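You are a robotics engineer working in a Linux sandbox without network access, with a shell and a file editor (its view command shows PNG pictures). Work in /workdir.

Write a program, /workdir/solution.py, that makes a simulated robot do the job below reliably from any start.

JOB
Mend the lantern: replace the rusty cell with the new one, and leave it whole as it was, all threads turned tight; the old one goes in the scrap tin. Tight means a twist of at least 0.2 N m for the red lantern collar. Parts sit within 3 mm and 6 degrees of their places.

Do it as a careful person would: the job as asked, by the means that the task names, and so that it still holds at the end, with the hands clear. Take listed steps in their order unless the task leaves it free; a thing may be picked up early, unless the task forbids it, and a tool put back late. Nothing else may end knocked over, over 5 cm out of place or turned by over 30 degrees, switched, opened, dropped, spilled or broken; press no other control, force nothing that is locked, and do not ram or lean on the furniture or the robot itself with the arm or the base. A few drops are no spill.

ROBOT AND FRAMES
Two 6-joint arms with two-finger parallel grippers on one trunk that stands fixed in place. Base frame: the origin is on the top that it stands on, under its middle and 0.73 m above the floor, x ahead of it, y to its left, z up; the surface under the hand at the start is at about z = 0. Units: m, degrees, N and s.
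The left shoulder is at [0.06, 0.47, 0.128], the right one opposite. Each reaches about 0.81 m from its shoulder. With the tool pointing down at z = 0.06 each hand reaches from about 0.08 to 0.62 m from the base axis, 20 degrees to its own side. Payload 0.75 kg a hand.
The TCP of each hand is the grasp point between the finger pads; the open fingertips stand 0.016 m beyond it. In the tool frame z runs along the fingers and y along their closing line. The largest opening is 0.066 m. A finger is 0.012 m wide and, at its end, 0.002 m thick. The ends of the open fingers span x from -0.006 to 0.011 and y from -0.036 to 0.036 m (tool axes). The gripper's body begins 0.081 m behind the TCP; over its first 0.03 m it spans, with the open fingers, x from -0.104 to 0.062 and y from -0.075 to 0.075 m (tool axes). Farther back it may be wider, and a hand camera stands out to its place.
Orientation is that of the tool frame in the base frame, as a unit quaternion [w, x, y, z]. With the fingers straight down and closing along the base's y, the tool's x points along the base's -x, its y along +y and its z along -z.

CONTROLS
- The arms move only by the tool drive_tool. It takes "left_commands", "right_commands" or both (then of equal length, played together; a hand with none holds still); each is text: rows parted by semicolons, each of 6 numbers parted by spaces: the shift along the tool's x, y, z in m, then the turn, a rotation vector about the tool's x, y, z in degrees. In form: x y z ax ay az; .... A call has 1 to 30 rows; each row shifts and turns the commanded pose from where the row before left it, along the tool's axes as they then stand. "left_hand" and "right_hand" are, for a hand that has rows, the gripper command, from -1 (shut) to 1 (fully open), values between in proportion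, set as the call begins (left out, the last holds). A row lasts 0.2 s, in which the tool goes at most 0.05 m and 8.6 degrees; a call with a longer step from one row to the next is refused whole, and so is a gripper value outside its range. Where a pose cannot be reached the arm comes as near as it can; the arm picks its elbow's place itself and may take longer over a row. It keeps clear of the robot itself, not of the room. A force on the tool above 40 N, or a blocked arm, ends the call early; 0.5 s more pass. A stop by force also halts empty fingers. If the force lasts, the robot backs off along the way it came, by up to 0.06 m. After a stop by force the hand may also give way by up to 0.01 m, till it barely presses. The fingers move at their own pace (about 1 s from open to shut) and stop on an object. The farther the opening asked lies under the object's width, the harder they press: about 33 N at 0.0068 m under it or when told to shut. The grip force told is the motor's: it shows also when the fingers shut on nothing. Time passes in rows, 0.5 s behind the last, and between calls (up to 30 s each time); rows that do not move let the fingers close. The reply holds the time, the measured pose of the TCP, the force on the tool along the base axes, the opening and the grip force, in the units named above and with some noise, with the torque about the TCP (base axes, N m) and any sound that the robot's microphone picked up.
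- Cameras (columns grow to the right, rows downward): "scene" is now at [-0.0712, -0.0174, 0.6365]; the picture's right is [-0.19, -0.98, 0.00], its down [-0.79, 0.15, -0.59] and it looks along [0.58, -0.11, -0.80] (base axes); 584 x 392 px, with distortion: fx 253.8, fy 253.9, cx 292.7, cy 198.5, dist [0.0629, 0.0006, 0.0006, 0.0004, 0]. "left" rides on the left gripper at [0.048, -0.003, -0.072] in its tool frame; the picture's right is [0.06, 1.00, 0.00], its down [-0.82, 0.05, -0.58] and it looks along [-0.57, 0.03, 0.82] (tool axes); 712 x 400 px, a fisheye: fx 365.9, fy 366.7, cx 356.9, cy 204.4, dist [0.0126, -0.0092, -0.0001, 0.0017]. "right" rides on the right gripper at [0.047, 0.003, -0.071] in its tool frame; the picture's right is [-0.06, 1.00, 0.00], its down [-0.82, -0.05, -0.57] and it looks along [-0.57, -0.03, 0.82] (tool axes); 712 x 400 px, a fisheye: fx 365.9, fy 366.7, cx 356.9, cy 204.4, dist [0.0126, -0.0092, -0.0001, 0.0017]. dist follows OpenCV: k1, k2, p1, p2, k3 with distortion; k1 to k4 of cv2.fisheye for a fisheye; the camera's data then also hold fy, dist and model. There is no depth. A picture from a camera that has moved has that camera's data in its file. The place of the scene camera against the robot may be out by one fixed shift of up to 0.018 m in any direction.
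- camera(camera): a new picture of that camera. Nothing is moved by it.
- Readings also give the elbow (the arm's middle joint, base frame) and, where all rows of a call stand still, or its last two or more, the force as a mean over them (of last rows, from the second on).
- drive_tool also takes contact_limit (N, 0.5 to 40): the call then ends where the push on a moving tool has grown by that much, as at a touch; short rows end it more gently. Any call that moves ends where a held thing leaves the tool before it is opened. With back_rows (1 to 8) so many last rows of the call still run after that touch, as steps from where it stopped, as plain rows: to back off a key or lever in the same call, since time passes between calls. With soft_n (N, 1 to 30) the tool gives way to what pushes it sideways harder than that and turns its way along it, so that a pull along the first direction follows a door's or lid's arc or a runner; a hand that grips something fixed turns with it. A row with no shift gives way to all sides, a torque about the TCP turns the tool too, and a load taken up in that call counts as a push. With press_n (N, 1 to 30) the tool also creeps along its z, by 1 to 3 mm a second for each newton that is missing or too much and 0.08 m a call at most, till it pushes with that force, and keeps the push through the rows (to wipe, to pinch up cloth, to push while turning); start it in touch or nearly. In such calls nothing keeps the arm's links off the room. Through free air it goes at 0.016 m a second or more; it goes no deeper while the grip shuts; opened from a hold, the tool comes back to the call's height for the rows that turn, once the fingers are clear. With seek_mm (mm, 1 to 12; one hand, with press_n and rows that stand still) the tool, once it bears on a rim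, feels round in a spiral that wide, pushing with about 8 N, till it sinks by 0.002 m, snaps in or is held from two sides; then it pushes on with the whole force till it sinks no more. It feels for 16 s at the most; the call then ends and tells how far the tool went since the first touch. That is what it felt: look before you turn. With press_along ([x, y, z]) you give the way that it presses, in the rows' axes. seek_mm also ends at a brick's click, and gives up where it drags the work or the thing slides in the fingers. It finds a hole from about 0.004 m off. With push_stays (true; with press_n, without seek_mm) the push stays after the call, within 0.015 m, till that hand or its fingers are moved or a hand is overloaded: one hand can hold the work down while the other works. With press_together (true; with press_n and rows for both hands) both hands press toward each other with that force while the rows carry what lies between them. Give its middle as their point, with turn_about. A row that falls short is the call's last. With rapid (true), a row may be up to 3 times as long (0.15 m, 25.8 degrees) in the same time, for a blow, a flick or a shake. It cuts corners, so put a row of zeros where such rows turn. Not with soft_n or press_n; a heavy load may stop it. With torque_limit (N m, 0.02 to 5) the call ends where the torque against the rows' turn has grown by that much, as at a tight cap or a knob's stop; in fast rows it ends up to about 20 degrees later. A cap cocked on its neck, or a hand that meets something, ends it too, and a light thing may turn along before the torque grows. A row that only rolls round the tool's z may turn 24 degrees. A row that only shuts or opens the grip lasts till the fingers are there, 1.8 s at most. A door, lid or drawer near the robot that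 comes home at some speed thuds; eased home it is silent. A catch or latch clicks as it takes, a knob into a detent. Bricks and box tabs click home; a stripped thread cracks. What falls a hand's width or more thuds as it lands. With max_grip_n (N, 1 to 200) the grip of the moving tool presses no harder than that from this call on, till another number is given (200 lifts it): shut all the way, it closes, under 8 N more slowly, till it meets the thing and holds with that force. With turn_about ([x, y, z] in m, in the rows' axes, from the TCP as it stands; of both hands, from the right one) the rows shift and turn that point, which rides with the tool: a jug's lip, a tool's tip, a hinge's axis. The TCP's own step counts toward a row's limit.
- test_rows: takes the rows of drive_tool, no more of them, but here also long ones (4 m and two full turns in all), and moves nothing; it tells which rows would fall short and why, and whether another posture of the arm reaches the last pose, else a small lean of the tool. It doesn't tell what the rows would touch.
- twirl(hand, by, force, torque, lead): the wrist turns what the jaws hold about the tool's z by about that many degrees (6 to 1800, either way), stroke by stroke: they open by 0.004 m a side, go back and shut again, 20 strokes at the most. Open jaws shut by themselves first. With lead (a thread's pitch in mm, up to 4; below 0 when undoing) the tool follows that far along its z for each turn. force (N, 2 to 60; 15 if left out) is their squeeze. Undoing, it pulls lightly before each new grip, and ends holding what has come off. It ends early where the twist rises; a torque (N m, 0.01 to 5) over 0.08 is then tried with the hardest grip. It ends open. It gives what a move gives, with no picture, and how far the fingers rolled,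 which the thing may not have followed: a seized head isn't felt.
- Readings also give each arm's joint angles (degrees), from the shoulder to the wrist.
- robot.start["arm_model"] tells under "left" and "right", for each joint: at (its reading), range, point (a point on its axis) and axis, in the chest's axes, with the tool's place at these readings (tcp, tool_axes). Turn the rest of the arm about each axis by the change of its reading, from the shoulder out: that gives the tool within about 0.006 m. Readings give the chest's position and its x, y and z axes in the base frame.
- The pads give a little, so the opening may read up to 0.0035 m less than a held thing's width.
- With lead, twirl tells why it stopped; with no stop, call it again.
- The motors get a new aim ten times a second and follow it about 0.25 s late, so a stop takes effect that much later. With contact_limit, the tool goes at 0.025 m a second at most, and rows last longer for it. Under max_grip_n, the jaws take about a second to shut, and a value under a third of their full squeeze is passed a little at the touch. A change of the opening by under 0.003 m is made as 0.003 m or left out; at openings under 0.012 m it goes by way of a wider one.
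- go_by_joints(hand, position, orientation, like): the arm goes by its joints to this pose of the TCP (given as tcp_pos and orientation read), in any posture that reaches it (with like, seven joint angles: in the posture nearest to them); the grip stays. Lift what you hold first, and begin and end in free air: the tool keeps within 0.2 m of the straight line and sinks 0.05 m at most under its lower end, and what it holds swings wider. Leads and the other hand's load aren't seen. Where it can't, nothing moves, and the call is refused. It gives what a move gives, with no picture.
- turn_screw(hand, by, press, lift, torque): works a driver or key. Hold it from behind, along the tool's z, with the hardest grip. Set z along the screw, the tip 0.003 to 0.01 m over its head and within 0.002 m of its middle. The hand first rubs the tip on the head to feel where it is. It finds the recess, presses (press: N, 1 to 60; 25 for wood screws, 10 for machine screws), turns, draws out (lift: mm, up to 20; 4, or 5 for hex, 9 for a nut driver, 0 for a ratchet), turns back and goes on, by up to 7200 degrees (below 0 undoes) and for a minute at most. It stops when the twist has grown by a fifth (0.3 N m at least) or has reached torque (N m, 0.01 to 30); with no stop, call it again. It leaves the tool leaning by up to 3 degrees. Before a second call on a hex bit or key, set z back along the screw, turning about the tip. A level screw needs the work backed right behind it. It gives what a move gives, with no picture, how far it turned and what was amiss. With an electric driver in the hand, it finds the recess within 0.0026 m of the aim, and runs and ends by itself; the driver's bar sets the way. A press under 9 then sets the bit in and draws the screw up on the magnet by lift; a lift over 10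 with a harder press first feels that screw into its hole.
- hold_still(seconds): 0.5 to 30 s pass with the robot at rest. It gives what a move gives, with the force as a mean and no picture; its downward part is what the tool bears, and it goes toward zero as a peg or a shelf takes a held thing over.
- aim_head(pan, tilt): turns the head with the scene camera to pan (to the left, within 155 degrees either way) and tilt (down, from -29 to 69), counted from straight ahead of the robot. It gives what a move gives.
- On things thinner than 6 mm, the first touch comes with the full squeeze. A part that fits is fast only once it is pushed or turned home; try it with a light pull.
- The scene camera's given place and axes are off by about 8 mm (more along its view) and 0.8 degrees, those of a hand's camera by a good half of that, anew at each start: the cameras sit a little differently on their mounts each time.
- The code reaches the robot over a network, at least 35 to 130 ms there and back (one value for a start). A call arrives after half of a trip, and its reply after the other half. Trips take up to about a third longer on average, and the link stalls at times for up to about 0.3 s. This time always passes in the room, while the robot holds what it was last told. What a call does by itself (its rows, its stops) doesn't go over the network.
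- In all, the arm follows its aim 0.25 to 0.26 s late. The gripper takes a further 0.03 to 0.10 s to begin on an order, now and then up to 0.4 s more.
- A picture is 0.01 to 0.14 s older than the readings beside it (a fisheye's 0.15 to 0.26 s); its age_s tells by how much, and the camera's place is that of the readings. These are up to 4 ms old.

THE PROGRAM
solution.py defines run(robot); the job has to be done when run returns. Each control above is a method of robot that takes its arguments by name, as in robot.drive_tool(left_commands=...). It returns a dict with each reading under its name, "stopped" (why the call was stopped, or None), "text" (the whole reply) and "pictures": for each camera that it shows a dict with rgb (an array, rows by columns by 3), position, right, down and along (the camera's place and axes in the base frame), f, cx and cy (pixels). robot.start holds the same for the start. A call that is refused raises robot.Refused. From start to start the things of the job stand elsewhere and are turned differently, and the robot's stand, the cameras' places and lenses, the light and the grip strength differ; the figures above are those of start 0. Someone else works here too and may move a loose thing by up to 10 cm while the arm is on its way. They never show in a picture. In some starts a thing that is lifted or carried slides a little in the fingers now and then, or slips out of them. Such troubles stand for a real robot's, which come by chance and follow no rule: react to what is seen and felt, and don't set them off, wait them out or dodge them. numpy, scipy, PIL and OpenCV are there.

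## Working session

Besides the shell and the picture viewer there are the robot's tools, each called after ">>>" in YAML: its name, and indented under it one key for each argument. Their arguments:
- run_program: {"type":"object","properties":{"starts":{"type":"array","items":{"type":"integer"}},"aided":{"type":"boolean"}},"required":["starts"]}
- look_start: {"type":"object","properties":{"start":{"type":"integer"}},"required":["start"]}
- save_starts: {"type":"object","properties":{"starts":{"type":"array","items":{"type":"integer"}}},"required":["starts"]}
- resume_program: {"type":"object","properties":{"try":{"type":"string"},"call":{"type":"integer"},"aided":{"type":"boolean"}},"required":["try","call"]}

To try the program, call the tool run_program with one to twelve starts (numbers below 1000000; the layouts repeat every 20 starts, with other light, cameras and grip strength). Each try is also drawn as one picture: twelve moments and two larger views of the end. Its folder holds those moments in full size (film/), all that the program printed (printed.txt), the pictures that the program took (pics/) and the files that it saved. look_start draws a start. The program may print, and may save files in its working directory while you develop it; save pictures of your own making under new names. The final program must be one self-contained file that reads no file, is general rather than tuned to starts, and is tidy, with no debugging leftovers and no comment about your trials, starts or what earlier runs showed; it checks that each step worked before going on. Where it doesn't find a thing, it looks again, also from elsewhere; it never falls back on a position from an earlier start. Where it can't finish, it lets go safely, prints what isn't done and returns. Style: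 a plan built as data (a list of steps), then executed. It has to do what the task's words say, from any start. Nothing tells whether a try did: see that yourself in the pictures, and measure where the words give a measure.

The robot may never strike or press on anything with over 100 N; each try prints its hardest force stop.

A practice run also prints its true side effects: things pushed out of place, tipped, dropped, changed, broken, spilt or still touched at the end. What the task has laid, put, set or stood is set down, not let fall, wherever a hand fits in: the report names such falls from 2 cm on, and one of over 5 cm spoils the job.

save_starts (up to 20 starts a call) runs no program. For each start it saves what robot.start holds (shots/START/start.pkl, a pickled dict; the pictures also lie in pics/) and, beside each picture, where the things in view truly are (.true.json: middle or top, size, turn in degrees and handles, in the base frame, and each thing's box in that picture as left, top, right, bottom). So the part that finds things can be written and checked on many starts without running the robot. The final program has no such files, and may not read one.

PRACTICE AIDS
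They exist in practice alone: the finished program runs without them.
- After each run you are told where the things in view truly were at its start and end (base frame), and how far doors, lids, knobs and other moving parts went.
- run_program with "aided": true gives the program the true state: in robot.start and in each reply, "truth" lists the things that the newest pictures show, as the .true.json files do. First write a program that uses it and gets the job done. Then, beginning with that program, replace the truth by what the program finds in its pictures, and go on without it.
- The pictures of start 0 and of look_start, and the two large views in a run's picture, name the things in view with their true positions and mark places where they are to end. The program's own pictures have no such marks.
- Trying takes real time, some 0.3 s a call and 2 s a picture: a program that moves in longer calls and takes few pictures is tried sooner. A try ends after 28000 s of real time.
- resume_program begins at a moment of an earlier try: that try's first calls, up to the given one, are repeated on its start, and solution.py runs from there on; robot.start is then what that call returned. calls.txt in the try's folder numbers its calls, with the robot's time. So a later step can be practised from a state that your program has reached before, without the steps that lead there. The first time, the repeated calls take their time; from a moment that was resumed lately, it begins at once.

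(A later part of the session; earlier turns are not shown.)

>>> run_program:
  starts: [40,42,43,44,45,47,49,50,52,54]
  aided: true

```text
start 40: the program ran to its end; ended at 254 s after 181 calls; force stops 0; side effects: lantern globe on the floor; picture: runs/020_start40/film.png
truly, at the start (base frame, m): cell middle [0.319, 0.05, 0.035], turned 66.0 degrees; white light head middle [0.33, 0.16, 0.085], turned -90.0 degrees; silver reflector middle [0.33, 0.16, 0.09], turned -90.0 degrees; clear lantern globe middle [0.33, 0.16, 0.092], turned -90.0 degrees; red lantern collar middle [0.33, 0.16, 0.059], turned -90.0 degrees; scrap tin top [0.349, -0.082, 0.004], turned -166.0 degrees; scrap tin middle [0.349, -0.082, 0.02], turned -166.0 degrees; red lantern foot middle [0.329, 0.16, 0.028], turned -90.0 degrees; leaflet middle [0.554, 0.165, 0.133], turned -88.0 degrees; porcelain fuse cover middle [0.38, -0.36, 0.016], turned -86.0 degrees; red cartridge fuse middle [0.275, -0.368, 0.011], turned -86.0 degrees; brown switch dome middle [0.49, -0.335, 0.013], turned -90.0 degrees
truly, at the end (base frame, m): cell middle [0.319, 0.05, 0.035], turned 66.0 degrees; white light head middle [0.328, 0.161, 0.085], turned -90.0 degrees; silver reflector middle [0.329, 0.161, 0.09], turned -90.0 degrees; red lantern collar middle [0.262, 0.045, 0.021], turned -128.0 degrees; scrap tin top [0.349, -0.082, 0.004], turned -166.0 degrees; blue cartridge fuse middle [0.275, -0.434, 0.011], turned -87.0 degrees; porcelain fuse cover middle [0.38, -0.43, 0.016], turned -88.0 degrees; red cartridge fuse middle [0.275, -0.368, 0.011], turned -86.0 degrees; yellow cartridge fuse middle [0.275, -0.5, 0.011], turned -95.0 degrees; porcelain fuse cover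 middle [0.38, -0.36, 0.016], turned -86.0 degrees; porcelain fuse cover middle [0.38, -0.5, 0.016], turned -93.0 degrees; porcelain tumbler switch middle [0.49, -0.42, 0.02], turned -90.0 degrees; brown switch dome middle [0.49, -0.335, 0.013], turned -90.0 degrees; porcelain tumbler switch middle [0.49, -0.5, 0.02], turned -90.0 degrees; red lantern foot middle [0.328, 0.161, 0.028], turned -90.0 degrees; scrap tin middle [0.349, -0.082, 0.02], turned -166.0 degrees
Stopped: row 3 steps farther than a row can; nothing moved. Not done: drop head; drop rusty cell; drop new cell

start 42: the program ran to its end; ended at 368 s after 265 calls; force stops 0; side effects: lantern cell old was dropped, not set down; picture: runs/020_start42/film.png
truly, at the start (base frame, m): cell middle [0.247, 0.079, 0.035], turned 69.0 degrees; white light head middle [0.28, 0.16, 0.085], turned -90.0 degrees; silver reflector middle [0.28, 0.16, 0.09], turned -90.0 degrees; clear lantern globe middle [0.28, 0.16, 0.092], turned -90.0 degrees; red lantern collar middle [0.28, 0.16, 0.059], turned -90.0 degrees; scrap tin top [0.302, -0.131, 0.004], turned -88.0 degrees; scrap tin middle [0.302, -0.131, 0.02], turned -88.0 degrees; red lantern foot middle [0.279, 0.16, 0.028], turned -90.0 degrees; leaflet middle [0.581, 0.147, 0.133], turned -99.0 degrees; porcelain fuse cover middle [0.33, -0.36, 0.016], turned -86.0 degrees; brown switch dome middle [0.44, -0.335, 0.013], turned -90.0 degrees; red cartridge fuse middle [0.225, -0.368, 0.011], turned -86.0 degrees
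truly, at the end (base frame, m): cell middle [0.278, 0.042, 0.016], turned 1.0 degrees; white light head middle [0.274, 0.386, 0.016], turned 131.0 degrees; silver reflector middle [0.268, 0.347, 0.019], turned 173.0 degrees; clear lantern globe middle [0.314, 0.389, 0.024], turned -178.0 degrees; red lantern collar middle [0.229, 0.442, 0.021], turned -14.0 degrees; rusty cell middle [0.277, 0.299, 0.016], turned -1.0 degrees; scrap tin top [0.302, -0.131, 0.004], turned -88.0 degrees; red lantern foot middle [0.278, 0.161, 0.028], turned -90.0 degrees; scrap tin middle [0.302, -0.131, 0.02], turned -88.0 degrees; porcelain fuse cover middle [0.33, -0.43, 0.016], turned -88.0 degrees; porcelain fuse cover middle [0.33, -0.36, 0.016], turned -86.0 degrees; porcelain fuse cover middle [0.33, -0.5, 0.016], turned -93.0 degrees; blue cartridge fuse middle [0.225, -0.434, 0.011], turned -87.0 degrees; red cartridge fuse middle [0.225, -0.368, 0.011], turned -86.0 degrees; yellow cartridge fuse middle [0.225, -0.5, 0.011], turned -95.0 degrees; porcelain tumbler switch middle [0.44, -0.42, 0.02], turned -90.0 degrees
The lantern is mended.

start 43: the program ran to its end; ended at 387 s after 289 calls; force stops 0; side effects: lantern cell old was dropped, not set down; picture: runs/020_start43/film.png
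truly, at the start (base frame, m): cell middle [0.201, -0.004, 0.035], turned 87.0 degrees; white light head middle [0.33, 0.16, 0.085], turned -90.0 degrees; silver reflector middle [0.33, 0.16, 0.09], turned -90.0 degrees; clear lantern globe middle [0.33, 0.16, 0.092], turned -90.0 degrees; red lantern collar middle [0.33, 0.16, 0.059], turned -90.0 degrees; scrap tin top [0.348, -0.005, 0.004], turned -96.0 degrees; scrap tin middle [0.348, -0.005, 0.02], turned -96.0 degrees; red lantern foot middle [0.329, 0.16, 0.028], turned -90.0 degrees; leaflet middle [0.562, 0.239, 0.133], turned -79.0 degrees; porcelain fuse cover middle [0.38, -0.36, 0.016], turned -86.0 degrees; red cartridge fuse middle [0.275, -0.368, 0.011], turned -86.0 degrees; brown switch dome middle [0.49, -0.335, 0.013], turned -90.0 degrees
truly, at the end (base frame, m): cell middle [0.29, 0.083, 0.032], turned -138.0 degrees; white light head middle [0.205, 0.195, 0.019], turned -94.0 degrees; silver reflector middle [0.196, 0.195, 0.019], turned 93.0 degrees; clear lantern globe middle [0.176, 0.149, 0.033], turned -134.0 degrees; red lantern collar middle [0.334, 0.369, 0.021], turned -80.0 degrees; rusty cell middle [0.21, 0.108, 0.016], turned -6.0 degrees; scrap tin top [0.348, -0.005, 0.004], turned -96.0 degrees; red lantern foot middle [0.328, 0.161, 0.028], turned -90.0 degrees; scrap tin middle [0.348, -0.005, 0.02], turned -96.0 degrees; blue cartridge fuse middle [0.275, -0.434, 0.011], turned -87.0 degrees; porcelain fuse cover middle [0.38, -0.43, 0.016], turned -88.0 degrees; red cartridge fuse middle [0.275, -0.368, 0.011], turned -86.0 degrees; yellow cartridge fuse middle [0.275, -0.5, 0.011], turned -95.0 degrees; porcelain fuse cover middle [0.38, -0.36, 0.016], turned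 -86.0 degrees; porcelain fuse cover middle [0.38, -0.5, 0.016], turned -93.0 degrees; porcelain tumbler switch middle [0.49, -0.42, 0.02], turned -90.0 degrees
The lantern is mended.

start 44: the program ran to its end; ended at 412 s after 289 calls; force stops 0; side effects: pressed on wallx+ with the arm or base; picture: runs/020_start44/film.png
truly, at the start (base frame, m): cell middle [0.233, -0.017, 0.035], turned 73.0 degrees; white light head middle [0.33, 0.11, 0.085], turned -90.0 degrees; silver reflector middle [0.33, 0.11, 0.09], turned -90.0 degrees; clear lantern globe middle [0.33, 0.11, 0.092], turned -90.0 degrees; red lantern collar middle [0.33, 0.11, 0.059], turned -90.0 degrees; scrap tin top [0.381, -0.082, 0.004], turned -75.0 degrees; scrap tin middle [0.381, -0.082, 0.02], turned -75.0 degrees; red lantern foot middle [0.329, 0.11, 0.028], turned -90.0 degrees; leaflet middle [0.605, 0.216, 0.133], turned -100.0 degrees; porcelain fuse cover middle [0.38, -0.41, 0.016], turned -86.0 degrees; brown switch dome middle [0.49, -0.385, 0.013], turned -90.0 degrees; red cartridge fuse middle [0.275, -0.418, 0.011], turned -86.0 degrees
truly, at the end (base frame, m): cell middle [0.186, 0.076, 0.016], turned -111.0 degrees; white light head middle [0.24, 0.236, 0.019], turned -161.0 degrees; silver reflector middle [0.235, 0.242, 0.019], turned -139.0 degrees; clear lantern globe middle [0.111, 0.331, 0.023], turned -150.0 degrees; red lantern collar middle [0.262, 0.415, 0.029], turned 176.0 degrees; rusty cell middle [0.493, 0.341, 0.016], turned 16.0 degrees; scrap tin top [0.381, -0.082, 0.004], turned -75.0 degrees; red lantern foot middle [0.328, 0.111, 0.028], turned -90.0 degrees; red cartridge fuse middle [0.275, -0.418, 0.011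], turned -86.0 degrees; porcelain fuse cover middle [0.38, -0.41, 0.016], turned -86.0 degrees; blue cartridge fuse middle [0.275, -0.484, 0.011], turned -87.0 degrees; porcelain fuse cover middle [0.38, -0.48, 0.016], turned -88.0 degrees; yellow cartridge fuse middle [0.275, -0.55, 0.011], turned -95.0 degrees; porcelain fuse cover middle [0.38, -0.55, 0.016], turned -93.0 degrees; scrap tin middle [0.381, -0.082, 0.02], turned -75.0 degrees; brown switch dome middle [0.49, -0.385, 0.013], turned -90.0 degrees
The lantern is mended.

start 45: the program ran to its end; ended at 381 s after 265 calls; force stops 0; side effects: lantern cell old was dropped, not set down; picture: runs/020_start45/film.png
truly, at the start (base frame, m): cell middle [0.387, 0.027, 0.035], turned -180.0 degrees; white light head middle [0.33, 0.16, 0.085], turned -90.0 degrees; silver reflector middle [0.33, 0.16, 0.09], turned -90.0 degrees; clear lantern globe middle [0.33, 0.16, 0.092], turned -90.0 degrees; red lantern collar middle [0.33, 0.16, 0.059], turned -90.0 degrees; scrap tin top [0.287, -0.127, 0.004], turned -169.0 degrees; scrap tin middle [0.287, -0.127, 0.02], turned -169.0 degrees; red lantern foot middle [0.329, 0.16, 0.028], turned -90.0 degrees; leaflet middle [0.569, 0.11, 0.133], turned -95.0 degrees; porcelain fuse cover middle [0.38, -0.36, 0.016], turned -86.0 degrees; red cartridge fuse middle [0.275, -0.368, 0.011], turned -86.0 degrees; brown switch dome middle [0.49, -0.335, 0.013], turned -90.0 degrees
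truly, at the end (base frame, m): 
The lantern is mended.

start 47: the program ran to its end; ended at 404 s after 295 calls; force stops 0; side effects: none; picture: runs/020_start47/film.png
truly, at the start (base frame, m): cell middle [0.356, -0.037, 0.035], turned -126.0 degrees; white light head middle [0.28, 0.06, 0.085], turned -90.0 degrees; silver reflector middle [0.28, 0.06, 0.09], turned -90.0 degrees; clear lantern globe middle [0.28, 0.06, 0.092], turned -90.0 degrees; red lantern collar middle [0.28, 0.06, 0.059], turned -90.0 degrees; scrap tin top [0.264, -0.196, 0.004], turned -122.0 degrees; scrap tin middle [0.264, -0.196, 0.02], turned -122.0 degrees; red lantern foot middle [0.279, 0.06, 0.028], turned -90.0 degrees; leaflet middle [0.588, 0.105, 0.133], turned -95.0 degrees; porcelain fuse cover middle [0.33, -0.46, 0.016], turned -86.0 degrees; brown switch dome middle [0.44, -0.435, 0.013], turned -90.0 degrees; red cartridge fuse middle [0.225, -0.468, 0.011], turned -86.0 degrees; porcelain fuse cover middle [0.33, -0.53, 0.016], turned -88.0 degrees; porcelain tumbler switch middle [0.44, -0.52, 0.02], turned -90.0 degrees
truly, at the end (base frame, m): cell middle [0.138, 0.094, 0.016], turned -107.0 degrees; white light head middle [0.25, 0.247, 0.019], turned -114.0 degrees; silver reflector middle [0.259, 0.247, 0.019], turned 98.0 degrees; clear lantern globe middle [0.088, 0.276, 0.024], turned -123.0 degrees; red lantern collar middle [0.099, 0.336, 0.028], turned -71.0 degrees; rusty cell middle [0.253, 0.1, 0.073], turned -98.0 degrees; scrap tin top [0.264, -0.196, 0.004], turned -122.0 degrees; red lantern foot middle [0.279, 0.061, 0.028], turned -90.0 degrees; porcelain fuse cover middle [0.33, -0.46, 0.016], turned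 -86.0 degrees; red cartridge fuse middle [0.225, -0.468, 0.011], turned -86.0 degrees; porcelain fuse cover middle [0.33, -0.53, 0.016], turned -88.0 degrees; blue cartridge fuse middle [0.225, -0.534, 0.011], turned -87.0 degrees; brown switch dome middle [0.44, -0.435, 0.013], turned -90.0 degrees; porcelain fuse cover middle [0.33, -0.6, 0.016], turned -93.0 degrees; porcelain tumbler switch middle [0.44, -0.52, 0.02], turned -90.0 degrees; yellow cartridge fuse middle [0.225, -0.6, 0.011], turned -95.0 degrees
The lantern is mended.

start 49: the program ran to its end; ended at 199 s after 133 calls; force stops 0; side effects: none; picture: runs/020_start49/film.png
truly, at the start (base frame, m): cell middle [0.367, 0.014, 0.035], turned -47.0 degrees; white light head middle [0.33, 0.16, 0.085], turned -90.0 degrees; silver reflector middle [0.33, 0.16, 0.09], turned -90.0 degrees; clear lantern globe middle [0.33, 0.16, 0.092], turned -90.0 degrees; red lantern collar middle [0.33, 0.16, 0.059], turned -90.0 degrees; scrap tin top [0.265, -0.137, 0.004], turned -82.0 degrees; scrap tin middle [0.265, -0.137, 0.02], turned -82.0 degrees; red lantern foot middle [0.329, 0.16, 0.028], turned -90.0 degrees; leaflet middle [0.564, 0.222, 0.133], turned -84.0 degrees; porcelain fuse cover middle [0.38, -0.36, 0.016], turned -86.0 degrees; red cartridge fuse middle [0.275, -0.368, 0.011], turned -86.0 degrees; brown switch dome middle [0.49, -0.335, 0.013], turned -90.0 degrees
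truly, at the end (base frame, m): cell middle [0.367, 0.014, 0.035], turned -47.0 degrees; white light head middle [0.329, 0.161, 0.085], turned -90.0 degrees; silver reflector middle [0.33, 0.161, 0.09], turned -90.0 degrees; clear lantern globe middle [0.329, 0.161, 0.092], turned -90.0 degrees; red lantern collar middle [-0.025, -0.234, 0.029], turned -122.0 degrees; scrap tin top [0.265, -0.137, 0.004], turned -82.0 degrees; blue cartridge fuse middle [0.275, -0.434, 0.011], turned -87.0 degrees; porcelain fuse cover middle [0.38, -0.43, 0.016], turned -88.0 degrees; red cartridge fuse middle [0.275, -0.368, 0.011], turned -86.0 degrees; yellow cartridge fuse middle [0.275, -0.5, 0.011], turned -95.0 degrees; red lantern foot middle [0.328, 0.161, 0.028], turned -90.0 degrees; porcelain fuse cover middle [0.38, -0.36, 0.016], turned -86.0 degrees; porcelain fuse cover middle [0.38, -0.5, 0.016], turned -93.0 degrees; leaflet middle [0.564, 0.222, 0.133], turned -84.0 degrees; porcelain tumbler switch middle [0.49, -0.42, 0.02], turned -90.0 degrees; porcelain tumbler switch middle [0.49, -0.5, 0.02], turned -90.0 degrees
Stopped: row 2 steps farther than a row can; nothing moved. Not done: drop globe; drop head; drop rusty cell; drop new cell

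start 50: the program ran to its end; ended at 286 s after 199 calls; force stops 0; side effects: none; picture: runs/020_start50/film.png
truly, at the start (base frame, m): cell middle [0.324, 0.018, 0.035], turned 131.0 degrees; white light head middle [0.28, 0.16, 0.085], turned -90.0 degrees; silver reflector middle [0.28, 0.16, 0.09], turned -90.0 degrees; clear lantern globe middle [0.28, 0.16, 0.092], turned -90.0 degrees; red lantern collar middle [0.28, 0.16, 0.059], turned -90.0 degrees; scrap tin top [0.136, 0.002, 0.004], turned 17.0 degrees; porcelain fuse cover middle [0.33, -0.5, 0.016], turned -93.0 degrees; porcelain fuse cover middle [0.33, -0.43, 0.016], turned -88.0 degrees; porcelain tumbler switch middle [0.44, -0.5, 0.02], turned -90.0 degrees; porcelain tumbler switch middle [0.44, -0.42, 0.02], turned -90.0 degrees; porcelain fuse cover middle [0.33, -0.36, 0.016], turned -86.0 degrees; brown switch dome middle [0.44, -0.335, 0.013], turned -90.0 degrees; yellow cartridge fuse middle [0.225, -0.5, 0.011], turned -95.0 degrees; blue cartridge fuse middle [0.225, -0.434, 0.011], turned -87.0 degrees; red cartridge fuse middle [0.225, -0.368, 0.011], turned -86.0 degrees; red lantern foot middle [0.279, 0.16, 0.028], turned -90.0 degrees
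truly, at the end (base frame, m): cell middle [0.324, 0.018, 0.035], turned 131.0 degrees; white light head middle [0.279, 0.161, 0.085], turned -90.0 degrees; silver reflector middle [0.279, 0.16, 0.09], turned -90.0 degrees; clear lantern globe middle [0.279, 0.182, 0.116], turned -91.0 degrees; red lantern collar middle [0.049, 0.294, 0.021], turned 57.0 degrees; scrap tin top [0.136, 0.002, 0.004], turned 17.0 degrees; red lantern foot middle [0.278, 0.161, 0.028], turned -90.0 degrees; porcelain fuse cover middle [0.33, -0.43, 0.016], turned -88.0 degrees; porcelain fuse cover middle [0.33, -0.36, 0.016], turned -86.0 degrees; porcelain fuse cover middle [0.33, -0.5, 0.016], turned -93.0 degrees; blue cartridge fuse middle [0.225, -0.434, 0.011], turned -87.0 degrees; red cartridge fuse middle [0.225, -0.368, 0.011], turned -86.0 degrees; leaflet middle [0.559, 0.06, 0.133], turned -99.0 degrees; yellow cartridge fuse middle [0.225, -0.5, 0.011], turned -95.0 degrees; scrap tin middle [0.136, 0.002, 0.02], turned 17.0 degrees; porcelain tumbler switch middle [0.44, -0.42, 0.02], turned -90.0 degrees
The lantern is mended.

start 52: the program ran to its end; ended at 430 s after 325 calls; force stops 1, the hardest at 53 N; side effects: lantern cell old was dropped, not set down; picture: runs/020_start52/film.png
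truly, at the start (base frame, m): cell middle [0.236, -0.071, 0.035], turned 162.0 degrees; white light head middle [0.33, 0.06, 0.085], turned -90.0 degrees; silver reflector middle [0.33, 0.06, 0.09], turned -90.0 degrees; clear lantern globe middle [0.33, 0.06, 0.092], turned -90.0 degrees; red lantern collar middle [0.33, 0.06, 0.059], turned -90.0 degrees; scrap tin top [0.362, -0.115, 0.004], turned -90.0 degrees; red lantern foot middle [0.329, 0.06, 0.028], turned -90.0 degrees; scrap tin middle [0.362, -0.115, 0.02], turned -90.0 degrees; leaflet middle [0.547, -0.022, 0.133], turned -91.0 degrees
truly, at the end (base frame, m): cell middle [0.346, 0.157, 0.022], turned 168.0 degrees; white light head middle [0.099, 0.122, 0.019], turned 145.0 degrees; silver reflector middle [0.094, 0.115, 0.019], turned 147.0 degrees; clear lantern globe middle [0.285, 0.2, 0.033], turned 89.0 degrees; red lantern collar middle [0.393, 0.664, 0.028], turned -68.0 degrees; rusty cell middle [0.194, 0.056, 0.016], turned -87.0 degrees; scrap tin top [0.362, -0.115, 0.004], turned -90.0 degrees; red lantern foot middle [0.328, 0.061, 0.028], turned -90.0 degrees; red cartridge fuse middle [0.275, -0.468, 0.011], turned -86.0 degrees; porcelain fuse cover middle [0.38, -0.46, 0.016], turned -86.0 degrees; blue cartridge fuse middle [0.275, -0.534, 0.011], turned -87.0 degrees; porcelain fuse cover middle [0.38, -0.53, 0.016], turned -88.0 degrees; leaflet middle [0.547, -0.022, 0.133], turned -91.0 degrees; scrap tin middle [0.362, -0.115, 0.02], turned -90.0 degrees; yellow cartridge fuse middle [0.275, -0.6, 0.011], turned -95.0 degrees; porcelain fuse cover middle [0.38, -0.6, 0.016], turned -93.0 degrees
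The lantern is mended.

start 54: the program ran to its end; ended at 395 s after 279 calls; force stops 0; side effects: none; picture: runs/020_start54/film.png
truly, at the start (base frame, m): cell middle [0.326, 0.192, 0.035], turned -70.0 degrees; white light head middle [0.33, 0.11, 0.085], turned -90.0 degrees; silver reflector middle [0.33, 0.11, 0.09], turned -90.0 degrees; clear lantern globe middle [0.33, 0.11, 0.092], turned -90.0 degrees; red lantern collar middle [0.33, 0.11, 0.059], turned -90.0 degrees; scrap tin top [0.329, -0.083, 0.004], turned -109.0 degrees; scrap tin middle [0.329, -0.083, 0.02], turned -109.0 degrees; red lantern foot middle [0.329, 0.11, 0.028], turned -90.0 degrees; leaflet middle [0.665, 0.14, 0.133], turned -91.0 degrees
truly, at the end (base frame, m): cell middle [0.326, 0.192, 0.035], turned -70.0 degrees; white light head middle [0.316, 0.191, 0.086], turned -81.0 degrees; silver reflector middle [0.313, 0.19, 0.09], turned -77.0 degrees; clear lantern globe middle [0.172, 0.031, 0.024], turned 40.0 degrees; red lantern collar middle [0.246, 0.193, 0.028], turned -3.0 degrees; rusty cell middle [0.324, 0.129, 0.091], turned -86.0 degrees; scrap tin top [0.329, -0.083, 0.004], turned -109.0 degrees; red lantern foot middle [0.328, 0.111, 0.028], turned -90.0 degrees; red cartridge fuse middle [0.275, -0.418, 0.011], turned -86.0 degrees; porcelain fuse cover middle [0.38, -0.41, 0.016], turned -86.0 degrees; blue cartridge fuse middle [0.275, -0.484, 0.011], turned -87.0 degrees; porcelain fuse cover middle [0.38, -0.48, 0.016], turned -88.0 degrees; yellow cartridge fuse middle [0.275, -0.55, 0.011], turned -95.0 degrees; porcelain fuse cover middle [0.38, -0.55, 0.016], turned -93.0 degrees; brown switch dome middle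 [0.49, -0.385, 0.013], turned -90.0 degrees; porcelain tumbler switch middle [0.49, -0.47, 0.02], turned -90.0 degrees
The lantern is mended.
```

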